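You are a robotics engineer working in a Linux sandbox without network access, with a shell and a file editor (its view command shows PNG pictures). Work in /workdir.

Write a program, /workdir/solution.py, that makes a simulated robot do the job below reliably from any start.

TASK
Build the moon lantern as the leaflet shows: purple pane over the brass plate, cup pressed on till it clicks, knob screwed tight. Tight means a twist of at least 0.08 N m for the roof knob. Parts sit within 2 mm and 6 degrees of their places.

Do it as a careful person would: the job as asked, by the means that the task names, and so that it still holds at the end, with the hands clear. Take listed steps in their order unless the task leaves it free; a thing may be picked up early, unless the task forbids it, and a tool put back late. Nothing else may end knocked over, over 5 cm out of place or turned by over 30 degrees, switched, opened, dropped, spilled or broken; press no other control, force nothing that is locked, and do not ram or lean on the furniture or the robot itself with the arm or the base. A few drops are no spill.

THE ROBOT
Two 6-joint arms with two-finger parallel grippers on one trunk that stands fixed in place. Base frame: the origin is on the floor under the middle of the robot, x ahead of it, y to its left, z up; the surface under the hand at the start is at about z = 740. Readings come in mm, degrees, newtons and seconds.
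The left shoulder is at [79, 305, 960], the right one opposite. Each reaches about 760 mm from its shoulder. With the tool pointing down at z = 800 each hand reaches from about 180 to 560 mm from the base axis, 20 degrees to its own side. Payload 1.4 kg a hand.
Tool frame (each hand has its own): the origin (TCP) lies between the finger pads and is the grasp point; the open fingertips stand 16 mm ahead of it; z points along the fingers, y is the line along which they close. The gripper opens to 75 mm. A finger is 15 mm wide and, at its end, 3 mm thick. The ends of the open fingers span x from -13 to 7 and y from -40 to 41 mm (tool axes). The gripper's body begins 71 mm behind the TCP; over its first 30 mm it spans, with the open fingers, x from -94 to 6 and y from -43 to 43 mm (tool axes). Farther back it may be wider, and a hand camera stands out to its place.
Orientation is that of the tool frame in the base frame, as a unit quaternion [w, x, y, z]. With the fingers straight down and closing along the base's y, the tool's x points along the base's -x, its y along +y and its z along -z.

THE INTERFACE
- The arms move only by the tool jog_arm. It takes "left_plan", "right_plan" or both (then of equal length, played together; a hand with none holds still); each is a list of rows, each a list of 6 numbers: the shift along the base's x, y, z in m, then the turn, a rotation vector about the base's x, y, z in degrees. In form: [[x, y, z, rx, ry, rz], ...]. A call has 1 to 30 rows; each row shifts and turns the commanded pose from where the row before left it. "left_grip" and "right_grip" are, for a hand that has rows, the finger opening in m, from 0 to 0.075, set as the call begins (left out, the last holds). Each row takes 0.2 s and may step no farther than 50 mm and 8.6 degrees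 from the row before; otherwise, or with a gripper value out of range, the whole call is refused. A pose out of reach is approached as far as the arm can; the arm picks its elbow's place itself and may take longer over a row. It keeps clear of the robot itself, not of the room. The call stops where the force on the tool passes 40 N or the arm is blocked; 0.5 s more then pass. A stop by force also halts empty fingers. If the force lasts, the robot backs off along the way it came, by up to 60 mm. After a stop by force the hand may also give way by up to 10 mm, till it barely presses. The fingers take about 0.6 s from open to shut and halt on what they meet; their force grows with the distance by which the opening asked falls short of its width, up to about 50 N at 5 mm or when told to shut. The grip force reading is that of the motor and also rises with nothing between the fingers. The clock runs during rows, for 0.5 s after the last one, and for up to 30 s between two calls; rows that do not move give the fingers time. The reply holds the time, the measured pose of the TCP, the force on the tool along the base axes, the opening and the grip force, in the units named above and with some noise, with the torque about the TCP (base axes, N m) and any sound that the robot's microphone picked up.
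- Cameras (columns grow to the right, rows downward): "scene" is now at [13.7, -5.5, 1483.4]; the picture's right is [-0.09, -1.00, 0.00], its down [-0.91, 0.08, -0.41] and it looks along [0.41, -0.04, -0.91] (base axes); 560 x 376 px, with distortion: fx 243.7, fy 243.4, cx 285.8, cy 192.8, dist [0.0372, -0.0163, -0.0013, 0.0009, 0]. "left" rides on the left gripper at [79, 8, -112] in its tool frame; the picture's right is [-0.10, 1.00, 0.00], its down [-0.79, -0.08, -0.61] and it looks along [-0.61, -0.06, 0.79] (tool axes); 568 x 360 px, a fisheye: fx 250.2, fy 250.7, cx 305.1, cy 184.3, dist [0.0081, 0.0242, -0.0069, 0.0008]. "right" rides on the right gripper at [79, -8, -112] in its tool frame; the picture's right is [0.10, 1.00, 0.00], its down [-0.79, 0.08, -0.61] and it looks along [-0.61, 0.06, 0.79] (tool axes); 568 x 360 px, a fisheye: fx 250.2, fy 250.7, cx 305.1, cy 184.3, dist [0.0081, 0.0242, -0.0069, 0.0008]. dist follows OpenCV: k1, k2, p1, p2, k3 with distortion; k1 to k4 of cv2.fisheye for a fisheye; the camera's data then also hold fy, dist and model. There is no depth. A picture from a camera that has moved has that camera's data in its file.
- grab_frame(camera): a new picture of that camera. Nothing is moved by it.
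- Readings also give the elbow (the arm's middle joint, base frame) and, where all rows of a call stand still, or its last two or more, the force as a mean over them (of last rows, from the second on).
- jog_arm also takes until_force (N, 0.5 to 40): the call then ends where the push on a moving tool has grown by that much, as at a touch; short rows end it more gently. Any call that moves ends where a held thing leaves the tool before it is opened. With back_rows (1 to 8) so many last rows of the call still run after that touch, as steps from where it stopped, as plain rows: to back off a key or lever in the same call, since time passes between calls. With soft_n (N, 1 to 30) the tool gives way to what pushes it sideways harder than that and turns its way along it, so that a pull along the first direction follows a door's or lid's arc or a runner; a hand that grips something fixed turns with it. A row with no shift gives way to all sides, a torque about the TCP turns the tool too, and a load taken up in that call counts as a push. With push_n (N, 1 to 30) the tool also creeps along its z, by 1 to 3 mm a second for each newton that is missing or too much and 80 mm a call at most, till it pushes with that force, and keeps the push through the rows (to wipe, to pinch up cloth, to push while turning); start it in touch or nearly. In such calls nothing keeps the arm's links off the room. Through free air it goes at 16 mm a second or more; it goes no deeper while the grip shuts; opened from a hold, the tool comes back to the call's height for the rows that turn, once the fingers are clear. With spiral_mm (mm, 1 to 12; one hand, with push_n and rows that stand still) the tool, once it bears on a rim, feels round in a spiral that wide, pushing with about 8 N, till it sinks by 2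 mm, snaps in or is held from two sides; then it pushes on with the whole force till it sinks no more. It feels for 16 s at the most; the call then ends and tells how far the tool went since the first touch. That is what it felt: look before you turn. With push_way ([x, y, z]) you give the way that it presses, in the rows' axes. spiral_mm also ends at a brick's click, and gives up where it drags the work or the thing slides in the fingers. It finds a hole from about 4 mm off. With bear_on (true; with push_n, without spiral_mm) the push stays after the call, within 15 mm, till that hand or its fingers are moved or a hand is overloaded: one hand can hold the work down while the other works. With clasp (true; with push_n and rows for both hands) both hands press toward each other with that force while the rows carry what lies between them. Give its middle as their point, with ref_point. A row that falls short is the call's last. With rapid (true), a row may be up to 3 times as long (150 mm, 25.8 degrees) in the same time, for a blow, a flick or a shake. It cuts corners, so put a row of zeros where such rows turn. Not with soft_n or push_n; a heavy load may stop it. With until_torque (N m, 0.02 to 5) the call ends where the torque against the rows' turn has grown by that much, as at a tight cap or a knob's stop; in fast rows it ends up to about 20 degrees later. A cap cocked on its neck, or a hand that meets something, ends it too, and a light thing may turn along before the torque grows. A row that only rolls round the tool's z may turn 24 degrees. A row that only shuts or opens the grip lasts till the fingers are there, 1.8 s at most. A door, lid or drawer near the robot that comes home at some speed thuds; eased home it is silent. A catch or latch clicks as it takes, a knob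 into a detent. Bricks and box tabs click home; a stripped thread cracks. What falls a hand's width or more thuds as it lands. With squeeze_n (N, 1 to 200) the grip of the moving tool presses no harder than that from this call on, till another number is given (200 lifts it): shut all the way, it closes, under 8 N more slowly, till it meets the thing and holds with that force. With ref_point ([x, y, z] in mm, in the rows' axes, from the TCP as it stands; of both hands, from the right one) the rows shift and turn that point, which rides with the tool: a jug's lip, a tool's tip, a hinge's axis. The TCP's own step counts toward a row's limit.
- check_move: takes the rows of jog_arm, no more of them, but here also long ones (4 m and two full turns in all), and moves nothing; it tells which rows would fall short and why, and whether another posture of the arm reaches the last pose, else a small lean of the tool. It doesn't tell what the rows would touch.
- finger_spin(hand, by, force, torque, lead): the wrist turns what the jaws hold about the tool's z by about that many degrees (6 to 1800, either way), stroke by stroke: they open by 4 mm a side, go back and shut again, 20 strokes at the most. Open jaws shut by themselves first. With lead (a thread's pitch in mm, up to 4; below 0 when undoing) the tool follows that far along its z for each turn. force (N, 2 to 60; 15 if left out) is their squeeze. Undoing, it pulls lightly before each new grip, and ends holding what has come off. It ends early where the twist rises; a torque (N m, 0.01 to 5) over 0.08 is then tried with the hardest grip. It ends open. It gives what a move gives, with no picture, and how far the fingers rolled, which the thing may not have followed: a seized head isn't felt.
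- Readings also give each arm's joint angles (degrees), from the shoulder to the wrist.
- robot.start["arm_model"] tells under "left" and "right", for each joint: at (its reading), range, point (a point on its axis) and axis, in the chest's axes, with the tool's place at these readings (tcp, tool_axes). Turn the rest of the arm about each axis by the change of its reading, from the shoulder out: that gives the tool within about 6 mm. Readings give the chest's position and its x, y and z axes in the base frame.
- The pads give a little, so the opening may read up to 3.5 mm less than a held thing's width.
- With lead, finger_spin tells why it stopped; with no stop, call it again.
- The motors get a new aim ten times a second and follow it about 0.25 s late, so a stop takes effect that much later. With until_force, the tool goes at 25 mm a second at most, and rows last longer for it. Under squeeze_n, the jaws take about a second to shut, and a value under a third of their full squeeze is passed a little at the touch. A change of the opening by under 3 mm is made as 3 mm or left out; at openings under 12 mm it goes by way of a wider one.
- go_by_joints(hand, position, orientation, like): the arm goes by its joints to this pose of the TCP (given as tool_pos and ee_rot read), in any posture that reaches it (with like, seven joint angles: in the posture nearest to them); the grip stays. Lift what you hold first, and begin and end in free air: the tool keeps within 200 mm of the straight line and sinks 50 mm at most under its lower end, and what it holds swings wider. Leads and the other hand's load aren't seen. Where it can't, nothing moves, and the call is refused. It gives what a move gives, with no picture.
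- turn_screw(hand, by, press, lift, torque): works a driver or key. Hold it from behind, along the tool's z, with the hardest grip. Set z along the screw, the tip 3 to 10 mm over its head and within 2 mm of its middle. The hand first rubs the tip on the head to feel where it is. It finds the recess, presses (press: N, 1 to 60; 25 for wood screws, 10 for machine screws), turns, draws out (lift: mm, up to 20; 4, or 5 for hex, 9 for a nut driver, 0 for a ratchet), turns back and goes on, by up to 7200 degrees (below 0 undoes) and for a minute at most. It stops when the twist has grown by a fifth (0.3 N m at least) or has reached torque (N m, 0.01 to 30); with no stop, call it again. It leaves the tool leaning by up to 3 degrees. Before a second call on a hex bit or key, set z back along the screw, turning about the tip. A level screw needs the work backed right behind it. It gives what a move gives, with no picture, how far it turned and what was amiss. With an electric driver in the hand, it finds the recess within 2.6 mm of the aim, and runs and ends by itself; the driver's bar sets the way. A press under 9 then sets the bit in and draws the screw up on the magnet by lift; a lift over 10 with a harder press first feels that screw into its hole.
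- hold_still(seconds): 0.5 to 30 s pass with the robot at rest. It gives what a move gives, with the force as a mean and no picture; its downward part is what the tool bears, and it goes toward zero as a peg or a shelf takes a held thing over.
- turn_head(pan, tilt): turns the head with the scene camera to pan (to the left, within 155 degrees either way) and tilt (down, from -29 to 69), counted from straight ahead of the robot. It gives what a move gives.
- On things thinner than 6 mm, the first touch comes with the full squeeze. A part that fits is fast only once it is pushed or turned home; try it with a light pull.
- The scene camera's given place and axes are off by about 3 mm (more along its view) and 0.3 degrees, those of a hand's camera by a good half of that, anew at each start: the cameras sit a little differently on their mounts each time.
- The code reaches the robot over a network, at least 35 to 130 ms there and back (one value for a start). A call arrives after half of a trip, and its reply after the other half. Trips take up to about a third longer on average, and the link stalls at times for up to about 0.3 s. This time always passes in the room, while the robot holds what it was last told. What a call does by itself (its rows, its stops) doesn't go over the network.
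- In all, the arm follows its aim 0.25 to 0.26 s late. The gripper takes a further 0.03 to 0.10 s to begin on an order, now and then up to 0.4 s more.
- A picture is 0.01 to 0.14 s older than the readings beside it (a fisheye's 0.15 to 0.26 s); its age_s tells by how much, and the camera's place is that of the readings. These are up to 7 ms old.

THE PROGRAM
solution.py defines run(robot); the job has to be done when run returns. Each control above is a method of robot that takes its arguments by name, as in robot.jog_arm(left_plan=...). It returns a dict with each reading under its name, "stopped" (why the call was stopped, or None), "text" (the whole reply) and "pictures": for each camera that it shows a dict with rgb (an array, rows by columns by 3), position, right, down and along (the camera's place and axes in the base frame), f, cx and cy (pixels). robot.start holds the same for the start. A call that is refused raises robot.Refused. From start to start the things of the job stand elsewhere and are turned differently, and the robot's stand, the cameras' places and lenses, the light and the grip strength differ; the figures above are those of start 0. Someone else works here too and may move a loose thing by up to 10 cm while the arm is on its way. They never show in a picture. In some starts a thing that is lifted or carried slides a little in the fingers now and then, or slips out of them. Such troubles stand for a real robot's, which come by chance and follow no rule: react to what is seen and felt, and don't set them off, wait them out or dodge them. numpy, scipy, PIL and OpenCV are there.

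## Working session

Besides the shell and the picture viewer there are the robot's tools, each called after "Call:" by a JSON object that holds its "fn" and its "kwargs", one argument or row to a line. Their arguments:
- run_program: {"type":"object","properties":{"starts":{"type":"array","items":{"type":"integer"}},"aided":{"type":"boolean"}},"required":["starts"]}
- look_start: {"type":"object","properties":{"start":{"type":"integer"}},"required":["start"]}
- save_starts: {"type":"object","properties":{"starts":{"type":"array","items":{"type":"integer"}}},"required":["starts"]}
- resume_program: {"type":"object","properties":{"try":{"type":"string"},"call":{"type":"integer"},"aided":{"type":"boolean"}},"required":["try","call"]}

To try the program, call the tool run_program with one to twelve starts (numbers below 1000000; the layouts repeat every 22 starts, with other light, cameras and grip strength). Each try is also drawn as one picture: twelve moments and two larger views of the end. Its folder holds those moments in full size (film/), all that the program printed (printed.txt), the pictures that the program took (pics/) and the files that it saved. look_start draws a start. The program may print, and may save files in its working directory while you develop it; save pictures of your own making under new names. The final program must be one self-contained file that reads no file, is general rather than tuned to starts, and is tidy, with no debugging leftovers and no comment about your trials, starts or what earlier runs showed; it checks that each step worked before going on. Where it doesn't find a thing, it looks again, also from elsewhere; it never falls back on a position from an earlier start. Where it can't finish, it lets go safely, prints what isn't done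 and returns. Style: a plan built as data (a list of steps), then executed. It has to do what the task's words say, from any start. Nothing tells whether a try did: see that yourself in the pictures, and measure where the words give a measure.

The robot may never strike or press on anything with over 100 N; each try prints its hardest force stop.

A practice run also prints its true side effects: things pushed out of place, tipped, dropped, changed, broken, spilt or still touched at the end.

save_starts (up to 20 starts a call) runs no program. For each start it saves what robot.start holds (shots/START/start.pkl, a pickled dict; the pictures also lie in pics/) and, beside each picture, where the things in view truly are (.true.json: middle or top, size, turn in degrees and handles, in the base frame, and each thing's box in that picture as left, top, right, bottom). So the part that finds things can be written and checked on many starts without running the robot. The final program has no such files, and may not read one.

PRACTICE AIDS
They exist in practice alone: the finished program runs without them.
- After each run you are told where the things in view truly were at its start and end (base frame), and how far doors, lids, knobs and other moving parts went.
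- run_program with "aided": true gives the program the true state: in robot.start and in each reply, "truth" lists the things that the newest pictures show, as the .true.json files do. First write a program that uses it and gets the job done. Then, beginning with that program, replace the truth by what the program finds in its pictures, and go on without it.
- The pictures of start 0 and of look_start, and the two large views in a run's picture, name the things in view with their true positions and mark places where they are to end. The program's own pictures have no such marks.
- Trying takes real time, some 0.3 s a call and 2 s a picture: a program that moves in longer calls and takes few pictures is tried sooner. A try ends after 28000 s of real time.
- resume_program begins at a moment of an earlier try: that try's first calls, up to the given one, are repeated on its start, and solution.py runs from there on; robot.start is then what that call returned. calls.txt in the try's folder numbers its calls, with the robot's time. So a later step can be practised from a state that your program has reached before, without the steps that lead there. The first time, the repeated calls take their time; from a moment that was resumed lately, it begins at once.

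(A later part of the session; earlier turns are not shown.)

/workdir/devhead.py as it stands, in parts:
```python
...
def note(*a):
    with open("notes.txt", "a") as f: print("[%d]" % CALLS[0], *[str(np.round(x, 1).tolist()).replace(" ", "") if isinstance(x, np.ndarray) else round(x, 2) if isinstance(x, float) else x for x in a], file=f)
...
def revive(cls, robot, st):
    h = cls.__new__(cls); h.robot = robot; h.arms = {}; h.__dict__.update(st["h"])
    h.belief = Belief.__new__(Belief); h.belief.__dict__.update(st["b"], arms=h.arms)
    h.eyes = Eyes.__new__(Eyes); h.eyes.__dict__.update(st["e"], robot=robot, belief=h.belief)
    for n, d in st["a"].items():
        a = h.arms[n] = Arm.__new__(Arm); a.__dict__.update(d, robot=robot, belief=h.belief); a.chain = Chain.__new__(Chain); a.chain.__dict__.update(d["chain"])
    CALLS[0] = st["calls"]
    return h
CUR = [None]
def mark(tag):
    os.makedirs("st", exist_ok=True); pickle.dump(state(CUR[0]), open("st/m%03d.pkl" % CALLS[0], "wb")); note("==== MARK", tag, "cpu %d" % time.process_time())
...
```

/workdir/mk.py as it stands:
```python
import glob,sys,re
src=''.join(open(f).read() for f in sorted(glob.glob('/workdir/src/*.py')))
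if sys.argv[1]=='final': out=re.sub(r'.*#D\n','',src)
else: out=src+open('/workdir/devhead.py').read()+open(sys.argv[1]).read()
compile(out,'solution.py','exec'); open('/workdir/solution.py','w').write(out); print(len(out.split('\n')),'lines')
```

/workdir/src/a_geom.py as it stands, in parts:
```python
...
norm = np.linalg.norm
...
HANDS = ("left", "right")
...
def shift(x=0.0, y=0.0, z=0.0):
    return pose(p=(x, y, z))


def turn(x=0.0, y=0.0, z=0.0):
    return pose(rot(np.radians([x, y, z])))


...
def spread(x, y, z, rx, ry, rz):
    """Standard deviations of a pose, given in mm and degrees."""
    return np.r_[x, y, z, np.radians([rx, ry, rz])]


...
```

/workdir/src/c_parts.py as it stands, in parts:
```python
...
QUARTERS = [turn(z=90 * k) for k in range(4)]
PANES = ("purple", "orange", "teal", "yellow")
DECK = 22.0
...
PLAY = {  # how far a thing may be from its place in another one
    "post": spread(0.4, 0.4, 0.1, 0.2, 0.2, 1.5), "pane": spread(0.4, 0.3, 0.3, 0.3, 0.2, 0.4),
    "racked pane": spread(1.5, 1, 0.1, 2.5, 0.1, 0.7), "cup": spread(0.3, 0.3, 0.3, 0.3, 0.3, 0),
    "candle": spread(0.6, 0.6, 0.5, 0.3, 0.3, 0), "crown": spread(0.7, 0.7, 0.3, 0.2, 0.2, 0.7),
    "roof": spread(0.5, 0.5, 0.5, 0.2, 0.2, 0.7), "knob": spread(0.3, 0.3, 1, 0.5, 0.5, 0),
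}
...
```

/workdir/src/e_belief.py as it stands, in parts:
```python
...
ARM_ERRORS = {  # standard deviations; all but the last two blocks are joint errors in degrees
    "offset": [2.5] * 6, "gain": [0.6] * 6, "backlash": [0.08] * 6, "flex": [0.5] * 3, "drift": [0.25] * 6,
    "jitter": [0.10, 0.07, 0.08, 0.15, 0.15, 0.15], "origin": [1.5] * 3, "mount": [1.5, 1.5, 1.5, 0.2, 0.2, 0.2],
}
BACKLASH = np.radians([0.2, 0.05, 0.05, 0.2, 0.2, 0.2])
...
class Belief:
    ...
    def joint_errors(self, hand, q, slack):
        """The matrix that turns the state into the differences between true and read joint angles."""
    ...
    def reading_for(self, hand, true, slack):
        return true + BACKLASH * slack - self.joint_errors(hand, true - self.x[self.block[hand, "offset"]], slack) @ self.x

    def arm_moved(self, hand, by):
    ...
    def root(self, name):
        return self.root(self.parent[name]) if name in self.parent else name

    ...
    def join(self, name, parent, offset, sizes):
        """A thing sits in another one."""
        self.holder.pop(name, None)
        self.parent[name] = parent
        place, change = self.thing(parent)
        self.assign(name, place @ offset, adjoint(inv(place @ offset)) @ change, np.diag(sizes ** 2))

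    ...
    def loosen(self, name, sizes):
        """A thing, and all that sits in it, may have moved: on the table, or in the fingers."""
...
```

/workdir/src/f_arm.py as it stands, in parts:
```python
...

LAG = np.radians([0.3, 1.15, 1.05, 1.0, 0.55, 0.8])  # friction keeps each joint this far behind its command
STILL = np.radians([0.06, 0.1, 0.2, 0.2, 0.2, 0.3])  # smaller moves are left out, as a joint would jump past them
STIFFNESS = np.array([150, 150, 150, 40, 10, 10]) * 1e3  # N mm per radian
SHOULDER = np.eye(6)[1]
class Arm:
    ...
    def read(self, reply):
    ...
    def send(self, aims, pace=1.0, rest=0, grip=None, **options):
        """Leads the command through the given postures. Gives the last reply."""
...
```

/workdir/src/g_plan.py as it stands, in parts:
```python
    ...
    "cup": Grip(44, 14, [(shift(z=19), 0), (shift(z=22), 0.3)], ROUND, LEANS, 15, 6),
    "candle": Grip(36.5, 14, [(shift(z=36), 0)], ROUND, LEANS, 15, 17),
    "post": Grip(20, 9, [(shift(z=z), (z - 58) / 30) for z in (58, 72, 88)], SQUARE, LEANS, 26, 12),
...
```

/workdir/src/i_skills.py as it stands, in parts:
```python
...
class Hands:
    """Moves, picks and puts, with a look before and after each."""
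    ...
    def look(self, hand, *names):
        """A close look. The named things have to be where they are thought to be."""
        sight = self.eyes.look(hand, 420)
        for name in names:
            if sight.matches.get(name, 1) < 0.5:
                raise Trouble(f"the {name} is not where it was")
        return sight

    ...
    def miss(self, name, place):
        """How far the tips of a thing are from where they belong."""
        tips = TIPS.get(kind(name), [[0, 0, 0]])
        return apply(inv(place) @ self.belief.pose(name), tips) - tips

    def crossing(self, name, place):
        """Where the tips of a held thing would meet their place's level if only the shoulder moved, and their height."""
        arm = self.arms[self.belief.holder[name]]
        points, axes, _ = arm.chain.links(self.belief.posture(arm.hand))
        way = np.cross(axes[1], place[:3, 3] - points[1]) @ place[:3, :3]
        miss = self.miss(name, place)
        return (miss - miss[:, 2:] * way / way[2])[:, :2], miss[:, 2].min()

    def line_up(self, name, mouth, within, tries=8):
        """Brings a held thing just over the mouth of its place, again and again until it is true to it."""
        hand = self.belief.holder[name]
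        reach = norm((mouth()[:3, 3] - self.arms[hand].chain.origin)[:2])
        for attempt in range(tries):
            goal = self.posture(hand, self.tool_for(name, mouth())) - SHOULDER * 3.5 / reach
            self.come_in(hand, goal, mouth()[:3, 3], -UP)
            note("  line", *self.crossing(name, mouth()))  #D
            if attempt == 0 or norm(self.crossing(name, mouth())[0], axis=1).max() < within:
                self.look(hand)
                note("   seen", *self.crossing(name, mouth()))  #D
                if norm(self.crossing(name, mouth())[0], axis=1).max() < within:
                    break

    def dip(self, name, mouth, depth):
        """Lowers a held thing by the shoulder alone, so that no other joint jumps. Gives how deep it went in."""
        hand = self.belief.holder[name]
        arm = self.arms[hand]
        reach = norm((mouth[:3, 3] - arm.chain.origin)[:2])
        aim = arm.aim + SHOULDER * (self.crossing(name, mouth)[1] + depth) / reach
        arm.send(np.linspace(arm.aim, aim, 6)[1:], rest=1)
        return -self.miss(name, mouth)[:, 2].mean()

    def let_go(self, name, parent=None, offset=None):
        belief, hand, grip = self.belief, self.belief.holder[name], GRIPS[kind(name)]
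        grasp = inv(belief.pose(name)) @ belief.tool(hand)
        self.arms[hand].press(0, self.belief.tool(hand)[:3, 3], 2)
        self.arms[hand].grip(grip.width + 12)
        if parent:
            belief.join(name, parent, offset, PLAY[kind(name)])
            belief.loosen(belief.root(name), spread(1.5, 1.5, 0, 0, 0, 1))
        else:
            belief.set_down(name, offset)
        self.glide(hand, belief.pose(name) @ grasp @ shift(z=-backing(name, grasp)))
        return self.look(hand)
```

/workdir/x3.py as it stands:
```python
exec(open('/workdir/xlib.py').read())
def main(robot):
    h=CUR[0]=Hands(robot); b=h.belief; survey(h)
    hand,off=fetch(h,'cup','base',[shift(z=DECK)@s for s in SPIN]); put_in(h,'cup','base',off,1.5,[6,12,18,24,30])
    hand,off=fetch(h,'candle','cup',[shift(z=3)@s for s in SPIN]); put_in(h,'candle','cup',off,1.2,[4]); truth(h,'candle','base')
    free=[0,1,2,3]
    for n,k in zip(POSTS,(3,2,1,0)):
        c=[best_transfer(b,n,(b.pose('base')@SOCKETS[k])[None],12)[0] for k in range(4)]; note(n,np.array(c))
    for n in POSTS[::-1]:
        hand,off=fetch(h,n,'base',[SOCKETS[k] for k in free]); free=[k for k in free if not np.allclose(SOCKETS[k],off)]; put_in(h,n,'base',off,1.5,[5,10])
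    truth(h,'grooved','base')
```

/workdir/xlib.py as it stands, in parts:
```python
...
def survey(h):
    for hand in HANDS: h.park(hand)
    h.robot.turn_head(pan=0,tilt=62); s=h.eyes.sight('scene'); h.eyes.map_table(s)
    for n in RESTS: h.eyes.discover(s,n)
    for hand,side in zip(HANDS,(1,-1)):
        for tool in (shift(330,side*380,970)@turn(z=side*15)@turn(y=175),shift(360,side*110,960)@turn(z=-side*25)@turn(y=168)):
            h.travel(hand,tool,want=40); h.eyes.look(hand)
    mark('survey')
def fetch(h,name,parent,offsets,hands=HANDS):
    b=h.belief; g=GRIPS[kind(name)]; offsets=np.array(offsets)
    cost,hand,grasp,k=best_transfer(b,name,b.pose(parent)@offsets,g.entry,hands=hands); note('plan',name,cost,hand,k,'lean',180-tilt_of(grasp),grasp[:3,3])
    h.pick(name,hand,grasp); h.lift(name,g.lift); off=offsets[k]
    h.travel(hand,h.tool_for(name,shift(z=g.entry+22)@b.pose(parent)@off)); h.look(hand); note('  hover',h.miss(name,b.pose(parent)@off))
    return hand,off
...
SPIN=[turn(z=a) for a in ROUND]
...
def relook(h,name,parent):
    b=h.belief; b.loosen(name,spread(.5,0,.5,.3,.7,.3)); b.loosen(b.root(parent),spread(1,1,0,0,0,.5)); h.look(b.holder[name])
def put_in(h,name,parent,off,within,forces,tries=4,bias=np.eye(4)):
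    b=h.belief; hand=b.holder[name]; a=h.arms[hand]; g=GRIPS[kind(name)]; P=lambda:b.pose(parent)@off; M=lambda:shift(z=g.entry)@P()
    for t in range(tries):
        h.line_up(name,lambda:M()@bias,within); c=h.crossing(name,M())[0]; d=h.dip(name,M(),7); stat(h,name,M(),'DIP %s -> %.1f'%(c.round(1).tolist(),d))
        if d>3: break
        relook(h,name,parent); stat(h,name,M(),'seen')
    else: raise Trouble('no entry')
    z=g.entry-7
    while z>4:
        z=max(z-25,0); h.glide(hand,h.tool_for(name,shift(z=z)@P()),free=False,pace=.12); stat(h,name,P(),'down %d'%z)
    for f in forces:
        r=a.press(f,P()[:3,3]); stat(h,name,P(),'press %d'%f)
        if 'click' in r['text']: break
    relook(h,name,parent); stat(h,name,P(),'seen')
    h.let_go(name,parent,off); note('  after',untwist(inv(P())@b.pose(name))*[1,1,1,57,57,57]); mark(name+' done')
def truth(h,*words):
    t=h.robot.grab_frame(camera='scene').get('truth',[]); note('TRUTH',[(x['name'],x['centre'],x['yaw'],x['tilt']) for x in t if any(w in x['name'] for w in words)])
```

```bash
cd /workdir; grep -v "low:" runs/011_start0/notes.txt | tail -n +9 | cut -c1-330
```

```text
[13] plan cup 2.04 right 18 lean 10.0 [0.0,0.0,22.0]
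[13] travel right [244.0,-264.0,798.0] 1 0
[15] pick cup [-0.2,-2.2,-0.9]
[18]   at [-1.4,-0.1,0.3]
[20]   width 42.4
[22] travel right [390.0,-48.0,812.0] 2 0
[24]   hover [[1.5,-1.3,30.0]]
[25]   line [[1.6,-0.4]] 3.66
[26]    seen [[1.6,0.8]] 4.16
[27]   line [[0.5,0.3]] 3.6
[28]    seen [[1.7,-0.3]] 3.67
[29]   line [[1.4,0.6]] 2.01
[30]   line [[0.0,-1.9]] -0.03
[31]   line [[1.1,0.3]] 0.55
[32]    seen [[1.2,-0.1]] 0.67
[33]   DIP [[1.2, -0.1]] -> 4.8 [[0.2,-0.6,-4.8]] lag [-0.2,1.0,0.7,-0.1,-0.3,-0.7] F [0.0,-0.1,5.3]
[34]   press 6 [[0.0,-0.9,0.7]] lag [-0.0,1.9,1.5,0.0,-0.0,-0.1] F [0.0,0.9,6.9]
[35]   press 12 [[-0.2,-1.0,-0.3]] lag [-0.1,2.7,1.9,0.2,-0.1,-0.0] F [3.2,1.9,12.3]
[36]   press 18 [[-0.3,-1.0,-1.0]] lag [-0.0,3.6,2.5,0.2,-0.1,0.0] F [1.8,1.5,14.4]
[37]    >> jog_arm ['heard: snap']
[37]   press 24 [[-0.6,-0.8,-2.3]] lag [-0.0,4.5,2.8,0.6,-0.2,0.0] F [0.5,0.6,15.9]
[38]   press 30 [[-1.0,-0.8,-3.0]] lag [-0.0,5.4,3.5,0.4,-0.3,0.0] F [-0.7,1.0,21.2]
[39]   seen [[0.3,0.3,-0.3]] lag [-0.0,5.4,3.5,0.4,-0.3,0.0] F [-0.7,1.0,21.2]
[43]   after [0.1,0.0,0.1,0.0,-0.0,-0.0]
[43] ==== MARK cup done cpu 12
[43] plan candle 1.86 left 5 lean 10.0 [0.0,0.0,36.0]
[43] travel right [130.0,-560.0,1000.0] 2 0
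[44] travel left [299.0,350.0,837.0] 1 0
[46] pick candle [4.0,3.2,-0.6]
[50]   at [-1.4,-0.1,-0.2]
[52]   width 35.5
[54] travel left [388.0,-49.0,840.0] 3 0
[56]   hover [[-6.2,-1.0,35.6]]
[57]   line [[2.7,-0.9]] 1.68
[58]    seen [[4.1,-2.4]] 1.04
[59]   line [[0.8,-0.8]] 0.04
[60]    seen [[-1.3,-0.4]] -0.0
[61]   line [[2.2,-0.1]] 0.49
[62]   line [[1.6,-0.4]] 0.33
[63]   line [[0.9,0.0]] -0.83
[64]    seen [[0.7,-0.2]] -0.77
[65]   DIP [[0.7, -0.2]] -> 2.0 [[0.2,0.2,-2.0]] lag [0.1,1.6,0.1,-0.2,0.0,0.2] F [-1.7,0.6,2.6]
[66]   seen [[-0.1,0.2,-1.9]] lag [0.1,1.6,0.1,-0.2,0.0,0.2] F [-1.7,0.6,2.6]
[67]   line [[2.1,0.5]] 0.15
[68]    seen [[2.6,1.3]] 0.41
[69]   line [[3.6,1.9]] 0.52
[70]   line [[0.8,-3.2]] 0.61
[71]   line [[1.1,-4.2]] 2.42
[72]   line [[0.3,-1.7]] 1.11
[73]   line [[2.3,0.3]] 1.82
[74]   line [[2.2,0.3]] 2.48
[75]   line [[2.3,0.1]] 2.07
[76]   DIP [[2.3, 0.1]] -> 0.1 [[2.4,0.6,-0.1]] lag [-0.0,2.0,0.0,-0.4,0.4,0.3] F [-4.6,3.2,3.6]
[77]   seen [[2.1,0.1,0.4]] lag [-0.0,2.0,0.0,-0.4,0.4,0.3] F [-4.6,3.2,3.6]
[78]   line [[2.0,0.8]] 1.3
[79]    seen [[2.4,1.0]] 0.81
[80]   line [[1.8,0.8]] -0.48
[81]   line [[3.0,2.0]] 0.43
[82]   line [[2.2,1.0]] 0.24
[83]   line [[1.8,-2.3]] 3.74
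[84]   line [[1.6,-2.6]] 5.15
[85]   line [[1.9,-0.0]] 0.0
[86]   line [[2.0,-2.6]] 3.69
[87]   DIP [[2.0, -2.6]] -> -0.3 [[1.7,-2.8,0.3]] lag [0.0,2.0,0.3,-0.4,0.2,0.3] F [-3.6,2.6,3.0]
[88]   seen [[1.2,-2.9,0.3]] lag [0.0,2.0,0.3,-0.4,0.2,0.3] F [-3.6,2.6,3.0]
[89]   line [[1.8,-0.2]] 1.56
[90]    seen [[2.1,-0.1]] 1.44
[91]   line [[1.8,0.1]] 0.92
[92]   line [[2.1,0.4]] 0.63
[93]   line [[2.0,-1.0]] 1.63
[94]   line [[1.6,0.2]] 0.02
[95]   line [[1.6,-0.3]] 2.02
[96]   line [[1.4,-0.4]] 3.6
[97]   line [[1.1,0.2]] 1.99
[98]    seen [[0.5,0.4]] 1.92
[99]   DIP [[0.5, 0.4]] -> 0.8 [[0.8,0.3,-0.8]] lag [0.1,2.0,-0.2,-0.1,0.2,0.4] F [-1.2,-0.8,2.7]
[100]   seen [[0.4,-0.1,-0.5]] lag [0.1,2.0,-0.2,-0.1,0.2,0.4] F [-1.2,-0.8,2.7]
[100] Traceback (most recent call last):
  File "<string>", line 3, in run
  File "solution.py", line 1480, in main
    hand,off=fetch(h,'candle','cup',[shift(z=3)@s for s in SPIN]); put_in(h,'candle','cup',off,1.2,[4]); truth(h,'candle','base')
                                                                   ~~~~~~^^^^^^^^^^^^^^^^^^^^^^^^^^^^^^
  File "<string>", line 37, in put_in
<run_path>.Trouble: no entry
```

```bash
cd /workdir
python - <<'E'
s=open('src/f_arm.py').read()
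s=s.replace("[150, 150, 150, 40, 10, 10]","[90, 90, 90, 25, 10, 10]").replace("[0.3, 1.15, 1.05, 1.0, 0.55, 0.8]","[0.35, 1.3, 1.0, 0.9, 0.7, 0.8]")
open('src/f_arm.py','w').write(s)
s=open('src/e_belief.py').read()
s=s.replace("[0.10, 0.07, 0.08, 0.15, 0.15, 0.15]","[0.04, 0.04, 0.04, 0.07, 0.07, 0.07]")
s=s.replace('''        return true + BACKLASH * slack - self.joint_errors(hand, true - self.x[self.block[hand, "offset"]], slack) @ self.x
''','''        errors = self.joint_errors(hand, true - self.x[self.block[hand, "offset"]], slack) @ self.x
        return true + BACKLASH * slack - errors + self.x[self.block[hand, "jitter"]]

    def arm_touched(self, hand):
        """A touch takes up the play in the joints, and bends the arm."""
        block = self.block[hand, "jitter"]
        self.cov[block, block] += np.diag(np.radians([0.2, 0.15, 0.15, 0.25, 0.25, 0.2]) ** 2)
''')
open('src/e_belief.py','w').write(s)
s=open('src/i_skills.py').read()
s=s.replace("SHOULDER * 3.5 / reach","SHOULDER * 6 / reach")
a=s.index("    def dip(self"); b=s.index("    def let_go(")
s=s[:a]+'''    def dip(self, name, mouth, depth):
        """Lowers a held thing by the shoulder alone, so that no other joint jumps. Gives how deep it went in."""
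        arm = self.arms[self.belief.holder[name]]
        reach = norm((mouth[:3, 3] - arm.chain.origin)[:2])
        aim = arm.q + SHOULDER * (arm.lag + (self.crossing(name, mouth)[1] + depth) / reach)
        for more in (0, 0.012, 0.024):
            arm.send(np.linspace(aim - SHOULDER * (0.012 if more else depth / reach), aim, 4) + SHOULDER * more, rest=1)
            sunk = -self.miss(name, mouth)[:, 2].mean()
            note("    dip", self.miss(name, mouth))  #D
            if sunk > depth - 2:
                break
        return sunk

'''+s[b:]
open('src/i_skills.py','w').write(s)
s=open('xlib.py').read()
s=s.replace("'click' in r['text']","'snap' in r['text']").replace("b=h.belief; b.loosen(name,spread(.5,0,.5,.3,.7,.3)); b.loosen(b.root(parent),spread(1,1,0,0,0,.5)); h.look(b.h","b=h.belief; b.arm_touched(b.holder[name]); b.loosen(name,spread(.3,0,.3,.3,.5,.3)); b.loosen(b.root(parent),spread(1,1,0,0,0,.5)); h.look(b.h").replace("h.dip(name,M(),7)","h.dip(name,M(),6)").replace("z=g.entry-7","z=g.entry-6")
s+='''
def resume(robot,run,call):
    import glob
    h=CUR[0]=revive(globals().get('Builder',Hands),robot,pickle.load(open(glob.glob(f'/workdir/runs/{run}*')[0]+'/st/m%03d.pkl'%call,'rb'))); return h,h.belief
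'''
open('xlib.py','w').write(s)
s=open('x3.py').read()
s=s.replace("h=CUR[0]=Hands(robot); b=h.belief; survey(h)\n    hand,off=fetch(h,'cup','base',[shift(z=DECK)@s for s in SPIN]); put_in(h,'cup','base',off,1.5,[6,12,18,24,30])","h,b=resume(robot,'011',43)\n    for hand in HANDS: b.sizes[b.block[hand,'jitter']]=np.radians(ARM_ERRORS['jitter'])")
open('x3.py','w').write(s)
E
python mk.py x3.py
```

```text
1497 lines
```

Call:
{"fn": "resume_program", "kwargs": {
  "try": "011_start0",
  "call": 43,
  "aided": true
}}

```text
start 0: the program ran to its end; ended at 371 s after 153 calls; force stops 0; side effects: none; picture: runs/012_start0/film.png
truly, at the start (base frame, mm): lantern base middle [391.0, -50.0, 754.0], turned 65.0 degrees; battery candle middle [309.0, 343.0, 771.0], turned -12.0 degrees; grooved post middle [444.0, 329.0, 809.0], turned -91.0 degrees; grooved post middle [444.0, 269.0, 809.0], turned -1.0 degrees; grooved post middle [443.0, 209.0, 809.0], turned -91.0 degrees; grooved post middle [442.0, 149.0, 809.0], turned -1.0 degrees; lantern pane middle [384.0, -394.0, 797.0], turned -105.0 degrees; lantern pane middle [276.0, -365.0, 797.0], turned -105.0 degrees; lantern pane middle [438.0, -409.0, 797.0], turned -105.0 degrees; lantern pane middle [330.0, -380.0, 797.0], turned -105.0 degrees; lantern crown middle [277.0, 168.0, 746.0], turned -95.0 degrees; lantern roof middle [402.0, -220.0, 773.0], turned -86.0 degrees; candle cup middle [250.0, -261.0, 750.0], turned 2.0 degrees; roof knob middle [428.0, 72.0, 754.0], turned 83.0 degrees; pane holder middle [359.0, -388.0, 752.0], turned -105.0 degrees; post holder middle [443.0, 239.0, 750.0], turned -91.0 degrees
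truly, at the end (base frame, mm): lantern base middle [391.0, -50.0, 754.0], turned 65.0 degrees; battery candle middle [390.0, -50.0, 802.0], turned 34.0 degrees; grooved post middle [450.0, -29.0, 811.0], turned 155.0 degrees; grooved post middle [412.0, -111.0, 811.0], turned 65.0 degrees; grooved post middle [369.0, 10.0, 811.0], turned -115.0 degrees; grooved post middle [331.0, -72.0, 811.0], turned -25.0 degrees; lantern pane middle [384.0, -394.0, 797.0], turned -105.0 degrees; lantern pane middle [276.0, -365.0, 797.0], turned -105.0 degrees; lantern pane middle [438.0, -409.0, 797.0], turned -105.0 degrees; lantern pane middle [330.0, -380.0, 797.0], turned -105.0 degrees; lantern crown middle [277.0, 168.0, 746.0], turned -95.0 degrees; lantern roof middle [402.0, -220.0, 773.0], turned -86.0 degrees; candle cup middle [391.0, -50.0, 772.0], turned -38.0 degrees; roof knob middle [428.0, 72.0, 754.0], turned 83.0 degrees; post holder middle [443.0, 239.0, 750.0], turned -91.0 degrees; leaflet middle [683.0, -166.0, 873.0], turned -75.0 degrees
```

```bash
cd /workdir; grep -v "low:\|travel" runs/012*/notes.txt | cut -c1-330
```

```text
[43] plan candle 1.86 left 5 lean 10.0 [0.0,0.0,36.0]
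[46] pick candle [3.3,4.3,-1.7]
[50]   at [-0.6,-1.0,0.2]
[52]   width 35.7
[56]   hover [[-6.1,-1.2,36.0]]
[57]   line [[2.0,-0.1]] 2.09
[58]    seen [[4.2,-1.9]] 1.34
[59]   line [[0.8,-1.8]] 5.31
[60]   line [[1.4,-0.6]] 4.99
[61]   line [[1.2,-1.2]] 4.89
[62]   line [[1.0,0.3]] 3.35
[63]    seen [[-0.1,0.5]] 3.34
[64]     dip [[-0.0,1.1,-1.9]]
[65]     dip [[-0.1,1.0,-5.0]]
[65]   DIP [[-0.1, 0.5]] -> 5.0 [[-0.1,1.0,-5.0]] lag [0.0,1.7,0.2,0.2,0.1,0.0] F [-8.2,7.4,0.4]
[66]   down 0 [[-1.6,-0.1,6.1]] lag [-0.2,1.3,1.7,-2.2,-0.8,-1.0] F [4.1,-4.0,6.8]
[67]   press 4 [[-0.7,0.5,5.8]] lag [-0.1,2.3,1.2,-0.0,-0.9,-0.1] F [4.0,-4.6,7.5]
[68]   seen [[-0.2,-0.3,5.9]] lag [-0.1,2.3,1.2,-0.0,-0.9,-0.1] F [4.0,-4.6,7.5]
[72]   after [-0.3,0.4,0.2,-0.1,-0.0,0.0]
[72] ==== MARK candle done cpu 5
[73] TRUTH [('lantern base', [390.0, -50.0, 754.0], 65.0, 0), ('battery candle', [390.0, -50.0, 802.0], 34.0, 0), ('candle cup', [390.0, -50.0, 772.0], -38.0, 0)]
[73] post 1 [6.0,2.1,1.7,1.9]
[73] post 2 [2.7,3.2,1.8,1.8]
[73] post 3 [4.8,2.4,1.7,1.8]
[73] post 4 [2.7,3.2,2.2,1.8]
[73] plan post 4 1.8 left 3 lean 10.0 [0.0,0.0,58.0]
[75] pick post 4 [-2.0,1.2,-2.9]
[78]   at [1.5,-2.2,0.9]
[79]   at [0.8,-1.1,-0.2]
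[81]   width 19.3
[85]   hover [[-0.7,2.8,34.1]]
[86]   line [[3.0,0.7]] 8.24
[87]    seen [[3.3,-0.8]] 8.49
[88]   line [[1.7,0.5]] 5.67
[89]   line [[1.3,0.5]] 2.44
[90]    seen [[0.5,1.5]] 2.16
[91]   line [[0.1,1.6]] 3.31
[92]   line [[0.7,1.6]] 3.41
[93]   line [[0.7,1.1]] 3.35
[94]    seen [[1.6,0.7]] 4.08
[95]   line [[0.6,1.1]] 3.07
[96]    seen [[0.3,1.4]] 3.32
[97]     dip [[-0.5,0.8,-0.8]]
[98]     dip [[-1.2,0.9,-10.6]]
[98]   DIP [[0.3, 1.4]] -> 10.6 [[-1.2,0.9,-10.6]] lag [0.0,1.6,-0.3,1.0,-0.3,-0.0] F [-1.7,3.6,3.0]
[99]   down 0 [[-1.0,-0.5,2.1]] lag [-0.3,-1.0,0.6,-0.7,-1.2,-0.0] F [6.9,-8.8,1.4]
[100]   press 5 [[-1.5,0.6,0.7]] lag [-0.2,2.9,1.2,0.2,-1.0,0.1] F [2.3,-3.7,9.9]
[101]   press 10 [[-1.7,1.1,-0.1]] lag [-0.0,4.2,2.2,-0.1,-1.3,0.2] F [3.5,-5.2,14.9]
[102]   seen [[-0.9,0.0,0.9]] lag [-0.0,4.2,2.2,-0.1,-1.3,0.2] F [3.5,-5.2,14.9]
[106]   after [-0.1,0.1,0.0,-0.0,0.0,0.4]
[106] ==== MARK post 4 done cpu 8
[106] plan post 3 1.73 left 2 lean 10.0 [0.0,0.0,58.0]
[108] pick post 3 [1.7,0.1,0.5]
[111]   at [1.6,-1.0,0.0]
[113]   width 19.3
[117]   hover [[2.1,1.2,32.2]]
[118]   line [[-1.2,-2.5]] 5.34
[119]    seen [[-1.9,-1.9]] 5.1
[120]   line [[-1.0,-0.1]] 4.62
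[121]    seen [[-0.8,0.5]] 5.42
[122]     dip [[-1.1,-1.0,-4.5]]
[122]   DIP [[-0.8, 0.5]] -> 4.5 [[-1.1,-1.0,-4.5]] lag [0.0,1.7,-0.0,0.2,-0.0,0.0] F [-2.3,0.7,2.4]
[123]   down 0 [[0.3,-0.8,1.2]] lag [-0.4,1.7,1.0,-1.0,-0.0,0.0] F [1.6,-1.3,5.2]
[124]   press 5 [[-0.8,-1.1,0.6]] lag [-0.2,2.7,1.8,-0.1,-0.7,0.1] F [1.2,-1.9,9.2]
[125]   press 10 [[-1.6,-1.3,0.2]] lag [-0.1,4.0,2.5,-0.3,-1.1,0.2] F [2.9,-4.0,15.3]
[126]   seen [[-0.4,-0.9,0.5]] lag [-0.1,4.0,2.5,-0.3,-1.1,0.2] F [2.9,-4.0,15.3]
[130]   after [-0.1,-0.1,0.0,0.0,-0.1,-0.1]
[130] ==== MARK post 3 done cpu 10
[130] plan post 2 2.81 left 0 lean 20.0 [0.0,0.0,58.0]
[132] pick post 2 [1.9,-1.7,1.0]
[135]   at [0.1,-2.3,2.7]
[136]   at [0.1,-0.7,0.7]
[138]   width 19.1
[142]   hover [[-4.4,-0.4,35.1]]
[143]   line [[1.9,-1.4]] 4.39
[144]    seen [[5.4,-4.0]] 4.83
[145]   line [[0.3,0.1]] -0.47
[146]    seen [[-0.7,0.3]] -0.86
[147]     dip [[-0.5,0.7,-1.3]]
[148]     dip [[-0.1,0.8,-2.0]]
[149]     dip [[0.3,0.9,-11.6]]
[149]   DIP [[-0.7, 0.3]] -> 11.6 [[0.3,0.9,-11.6]] lag [-0.0,1.8,0.2,0.6,0.2,-0.0] F [-6.2,7.9,1.2]
[150]   down 0 [[1.1,-0.3,1.5]] lag [0.3,-1.7,1.9,-2.0,1.0,-0.0] F [9.9,-11.9,0.6]
[151]   press 5 [[1.0,1.0,-0.5]] lag [0.1,2.8,1.3,1.2,0.1,0.1] F [1.5,-3.8,8.3]
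[152]   press 10 [[1.1,1.8,-1.6]] lag [0.0,4.4,2.6,1.6,0.2,0.1] F [-4.5,5.6,9.2]
[153]   seen [[0.0,0.3,0.4]] lag [0.0,4.4,2.6,1.6,0.2,0.1] F [-4.5,5.6,9.2]
[157]   after [0.1,-0.0,0.0,0.0,0.0,0.2]
[157] ==== MARK post 2 done cpu 12
[157] plan post 1 2.2 left 0 lean 20.0 [0.0,0.0,58.0]
[159] pick post 1 [1.6,-4.6,-6.2]
[163]   at [-1.9,1.6,0.1]
[164]   at [0.7,0.8,0.2]
[166]   width 19.3
[170]   hover [[0.1,-2.9,28.3]]
[171]   line [[-0.6,-1.1]] 2.24
[172]    seen [[-0.7,-1.2]] 1.96
[173]     dip [[-1.3,-1.6,1.6]]
[174]     dip [[-0.8,-1.6,0.7]]
[175]     dip [[-0.6,-1.8,0.3]]
[175]   DIP [[-0.7, -1.2]] -> -0.3 [[-0.6,-1.8,0.3]] lag [-0.1,3.2,0.2,-0.3,-0.1,0.1] F [-9.7,8.2,2.5]
[176]   seen [[-0.4,-0.9,0.9]] lag [-0.1,3.2,0.2,-0.3,-0.1,0.1] F [-9.7,8.2,2.5]
[177]   line [[-0.2,-0.3]] 8.36
[178]    seen [[-0.4,-0.9]] 8.86
[179]     dip [[-1.2,-0.9,2.2]]
[180]     dip [[-0.3,-1.4,0.8]]
[181]     dip [[-0.1,-1.0,0.2]]
[181]   DIP [[-0.4, -0.9]] -> -0.2 [[-0.1,-1.0,0.2]] lag [-0.0,3.2,0.1,-0.1,0.0,-0.0] F [-7.2,6.1,4.3]
[182]   seen [[0.2,-0.5,0.6]] lag [-0.0,3.2,0.1,-0.1,0.0,-0.0] F [-7.2,6.1,4.3]
[183]   line [[1.0,-0.2]] 7.11
[184]    seen [[0.7,-0.0]] 7.3
[185]     dip [[-0.1,-0.4,2.1]]
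[186]     dip [[1.2,-0.7,0.2]]
[187]     dip [[1.4,-0.2,-7.0]]
[187]   DIP [[0.7, -0.0]] -> 7.0 [[1.4,-0.2,-7.0]] lag [-0.0,2.5,-0.3,0.7,0.0,0.1] F [-1.7,0.7,3.2]
[188]   down 0 [[0.9,0.1,3.3]] lag [-0.0,-0.9,1.0,-1.7,0.0,-1.1] F [8.7,-8.0,1.5]
[189]   press 5 [[2.0,-0.2,1.5]] lag [-0.0,2.8,1.3,1.5,0.0,0.1] F [0.5,-0.8,7.6]
[190]   press 10 [[2.6,-0.9,0.7]] lag [-0.0,4.5,2.3,2.2,0.2,0.1] F [3.0,-3.2,12.6]
[191]   seen [[1.3,0.3,2.2]] lag [-0.0,4.5,2.3,2.2,0.2,0.1] F [3.0,-3.2,12.6]
[195]   after [0.2,0.1,-0.0,0.0,0.0,0.1]
[195] ==== MARK post 1 done cpu 16
[196] TRUTH [('lantern base', [391.0, -50.0, 754.0], 65.0, 0), ('grooved post', [450.0, -29.0, 811.0], 155.0, 0), ('grooved post', [412.0, -111.0, 811.0], 65.0, 0), ('grooved post', [369.0, 10.0, 811.0], -115.0, 0), ('grooved post', [331.0, -72.0, 811.0], -25.0, 0)]
```

```bash
cd /workdir
sed -i 's/ROUND, LEANS, 15, 17)/ROUND, LEANS, 15, 11)/' src/g_plan.py
cat > x4.py <<'E'
exec(open('/workdir/xlib.py').read())
def main(robot):
    h,b=resume(robot,'012',195); b.join('candle','cup',shift(z=9),PLAY['candle'])
    for n in ('purple','orange','yellow','teal'):
        hand,off=fetch(h,n,'base',[QUARTERS[PANES.index(n)]@shift(0,-45,DECK)@turn(z=a) for a in (0,180)]); mark('hover'); put_in(h,n,'base',off,1.0,[4])
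    truth(h,'pane','base','grooved')
E
python mk.py x4.py
```

```text
1492 lines
```

Call:
{"fn": "resume_program", "kwargs": {
  "try": "012_start0",
  "call": 195,
  "aided": true
}}

```text
start 0: the program ran to its end; ended at 539 s after 66 calls; force stops 0; side effects: ml purple is still touched; picture: runs/013_start0/film.png
truly, at the start (base frame, mm): lantern base middle [391.0, -50.0, 754.0], turned 65.0 degrees; battery candle middle [309.0, 343.0, 771.0], turned -12.0 degrees; grooved post middle [444.0, 329.0, 809.0], turned -91.0 degrees; grooved post middle [444.0, 269.0, 809.0], turned -1.0 degrees; grooved post middle [443.0, 209.0, 809.0], turned -91.0 degrees; grooved post middle [442.0, 149.0, 809.0], turned -1.0 degrees; lantern pane middle [384.0, -394.0, 797.0], turned -105.0 degrees; lantern pane middle [276.0, -365.0, 797.0], turned -105.0 degrees; lantern pane middle [438.0, -409.0, 797.0], turned -105.0 degrees; lantern pane middle [330.0, -380.0, 797.0], turned -105.0 degrees; lantern crown middle [277.0, 168.0, 746.0], turned -95.0 degrees; lantern roof middle [402.0, -220.0, 773.0], turned -86.0 degrees; candle cup middle [250.0, -261.0, 750.0], turned 2.0 degrees; roof knob middle [428.0, 72.0, 754.0], turned 83.0 degrees; pane holder middle [359.0, -388.0, 752.0], turned -105.0 degrees; post holder middle [443.0, 239.0, 750.0], turned -91.0 degrees
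truly, at the end (base frame, mm): lantern base middle [390.0, -50.0, 754.0], turned 65.0 degrees; battery candle middle [390.0, -50.0, 802.0], turned 34.0 degrees; grooved post middle [451.0, -29.0, 811.0], turned 155.0 degrees; grooved post middle [412.0, -110.0, 811.0], turned 65.0 degrees; grooved post middle [369.0, 10.0, 811.0], turned -115.0 degrees; grooved post middle [331.0, -72.0, 811.0], turned -25.0 degrees; lantern pane middle [432.0, -72.0, 911.0], turned 65.0 degrees; lantern pane middle [276.0, -365.0, 797.0], turned -105.0 degrees; lantern pane middle [438.0, -409.0, 797.0], turned -105.0 degrees; lantern pane middle [330.0, -380.0, 797.0], turned -105.0 degrees; lantern crown middle [277.0, 168.0, 746.0], turned -95.0 degrees; lantern roof middle [402.0, -220.0, 773.0], turned -86.0 degrees; candle cup middle [390.0, -50.0, 772.0], turned -38.0 degrees; roof knob middle [428.0, 72.0, 754.0], turned 83.0 degrees; leaflet middle [683.0, -166.0, 873.0], turned -75.0 degrees; post holder middle [443.0, 239.0, 750.0], turned -91.0 degrees
Traceback (most recent call last):
  File "<string>", line 3, in run
  File "solution.py", line 1490, in main
    hand,off=fetch(h,n,'base',[QUARTERS[PANES.index(n)]@shift(0,-45,DECK)@turn(z=a) for a in (0,180)]); mark('hover'); put_in(h,n,'base',off,1.0,[4])
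                                                                                                                       ~~~~~~^^^^^^^^^^^^^^^^^^^^^^^^
  File "<string>", line 37, in put_in
<run_path>.Trouble: no entry
```

```bash
cd /workdir; grep -v "low:\|travel" runs/013*/notes.txt | cut -c1-300
```

```text
[195] plan purple 2.05 right 1 lean 10.0 [0.0,0.0,82.0]
[198] pick purple [4.3,-2.5,2.8]
[202]   at [-0.1,1.0,-0.2]
[204]   width 3.1
[209]   hover [[2.0,0.2,122.0],[2.0,0.5,122.7]]
[209] ==== MARK hover cpu 3
[210]   line [[-6.5,4.1],[-7.1,4.6]] 8.16
[211]    seen [[-7.2,2.9],[-7.8,3.5]] 7.39
[212]   line [[1.1,1.3],[1.1,1.4]] -0.59
[213]   line [[-0.9,2.1],[-1.2,2.4]] 2.66
[214]   line [[-0.8,2.2],[-1.2,2.5]] 8.81
[215]   line [[0.3,1.5],[0.1,1.7]] 2.77
[216]   line [[1.6,0.9],[1.4,1.1]] 2.39
[217]   line [[-1.2,2.2],[-1.7,2.6]] 8.61
[218]   line [[0.7,0.9],[0.3,1.2]] 6.25
[219]     dip [[0.2,0.8,4.5],[0.2,0.9,3.6]]
[220]     dip [[1.5,0.1,-0.1],[1.5,0.2,-0.3]]
[221]     dip [[2.0,0.0,-0.8],[2.0,0.1,-0.8]]
[221]   DIP [[0.7, 0.9], [0.3, 1.2]] -> 0.8 [[2.0,0.0,-0.8],[2.0,0.1,-0.8]] lag [0.0,3.0,-0.4,0.2,0.1,0.0] F [-6.4,-3.2,2.9]
[222]   seen [[1.0,-1.0,-0.2],[1.0,-0.9,-0.5]] lag [0.0,3.0,-0.4,0.2,0.1,0.0] F [-6.4,-3.2,2.9]
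[223]   line [[1.0,0.3],[0.8,0.5]] 3.91
[224]    seen [[1.2,0.8],[0.9,0.9]] 3.44
[225]   line [[-1.3,2.0],[-1.8,2.4]] 7.68
[226]   line [[0.4,1.0],[0.1,1.2]] 4.1
[227]   line [[-0.5,1.7],[-0.8,2.0]] 5.35
[228]   line [[0.0,1.1],[-0.3,1.4]] 4.79
[229]   line [[-0.2,1.9],[-0.6,2.2]] 7.0
[230]   line [[-0.4,1.5],[-0.8,1.8]] 6.95
[231]   line [[0.1,1.5],[-0.3,1.8]] 6.76
[232]     dip [[-0.2,1.6,6.4],[-0.2,1.6,5.0]]
[233]     dip [[0.8,0.8,1.6],[0.8,0.8,1.0]]
[234]     dip [[1.7,0.5,-0.7],[1.7,0.5,-1.0]]
[234]   DIP [[0.1, 1.5], [-0.3, 1.8]] -> 0.8 [[1.7,0.5,-0.7],[1.7,0.5,-1.0]] lag [0.0,3.0,-0.6,0.2,0.1,-0.1] F [-2.7,-1.5,3.5]
[235]   seen [[1.3,-0.0,-0.6],[1.3,-0.0,-1.0]] lag [0.0,3.0,-0.6,0.2,0.1,-0.1] F [-2.7,-1.5,3.5]
[236]   line [[1.3,0.4],[1.1,0.5]] 3.92
[237]    seen [[1.4,0.6],[1.1,0.7]] 3.97
[238]   line [[-1.2,1.5],[-1.7,1.8]] 7.25
[239]   line [[-0.3,1.2],[-0.7,1.5]] 6.85
[240]   line [[-0.1,1.4],[-0.5,1.7]] 6.89
[241]   line [[0.0,1.1],[-0.4,1.4]] 6.47
[242]   line [[0.1,1.8],[-0.3,2.0]] 6.81
[243]   line [[-0.1,1.6],[-0.4,1.9]] 5.92
[244]   line [[1.1,1.0],[0.8,1.2]] 4.71
[245]     dip [[1.3,0.7,-0.1],[1.3,0.8,-0.5]]
[246]     dip [[1.4,0.7,-0.5],[1.4,0.7,-0.9]]
[247]     dip [[1.6,0.6,-1.1],[1.6,0.6,-1.4]]
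[247]   DIP [[1.1, 1.0], [0.8, 1.2]] -> 1.2 [[1.6,0.6,-1.1],[1.6,0.6,-1.4]] lag [-0.0,2.7,-0.2,0.1,0.0,-0.1] F [-1.0,-0.1,5.8]
[248]   seen [[1.1,0.7,-0.5],[1.1,1.0,-0.9]] lag [-0.0,2.7,-0.2,0.1,0.0,-0.1] F [-1.0,-0.1,5.8]
[249]   line [[-1.4,2.5],[-1.6,2.8]] 2.53
[250]    seen [[0.5,1.5],[0.3,1.7]] 2.23
[251]   line [[0.8,1.4],[0.6,1.5]] 1.46
[252]   line [[0.8,1.7],[0.6,1.8]] 2.23
[253]   line [[0.2,1.7],[-0.0,1.8]] 2.73
[254]   line [[0.3,1.7],[0.0,1.8]] 3.09
[255]   line [[0.3,1.6],[0.1,1.9]] 3.86
[256]   line [[0.3,1.4],[-0.0,1.7]] 4.51
[257]   line [[-0.6,2.4],[-1.0,2.8]] 6.24
[258]     dip [[-1.4,2.9,6.6],[-1.5,3.0,5.1]]
[259]     dip [[-0.7,2.3,2.4],[-0.7,2.4,1.5]]
[260]     dip [[0.5,1.6,-0.2],[0.5,1.7,-0.7]]
[260]   DIP [[-0.6, 2.4], [-1.0, 2.8]] -> 0.4 [[0.5,1.6,-0.2],[0.5,1.7,-0.7]] lag [-0.0,2.8,-0.6,0.1,0.1,-0.1] F [-3.0,-0.6,2.4]
[261]   seen [[-0.3,0.8,-0.5],[-0.3,1.3,-1.0]] lag [-0.0,2.8,-0.6,0.1,0.1,-0.1] F [-3.0,-0.6,2.4]
[261] Traceback (most recent call last):
  File "<string>", line 3, in run
  File "solution.py", line 1490, in main
    hand,off=fetch(h,n,'base',[QUARTERS[PANES.index(n)]@shift(0,-45,DECK)@turn(z=a) for a in (0,180)]); mark('hover'); put_in(h,n,'base',off,1.0,[4])
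                                                                                                                       ~~~~~~^^^^^^^^^^^^^^^^^^^^^^^^
  File "<string>", line 37, in put_in
<run_path>.Trouble: no entry
```

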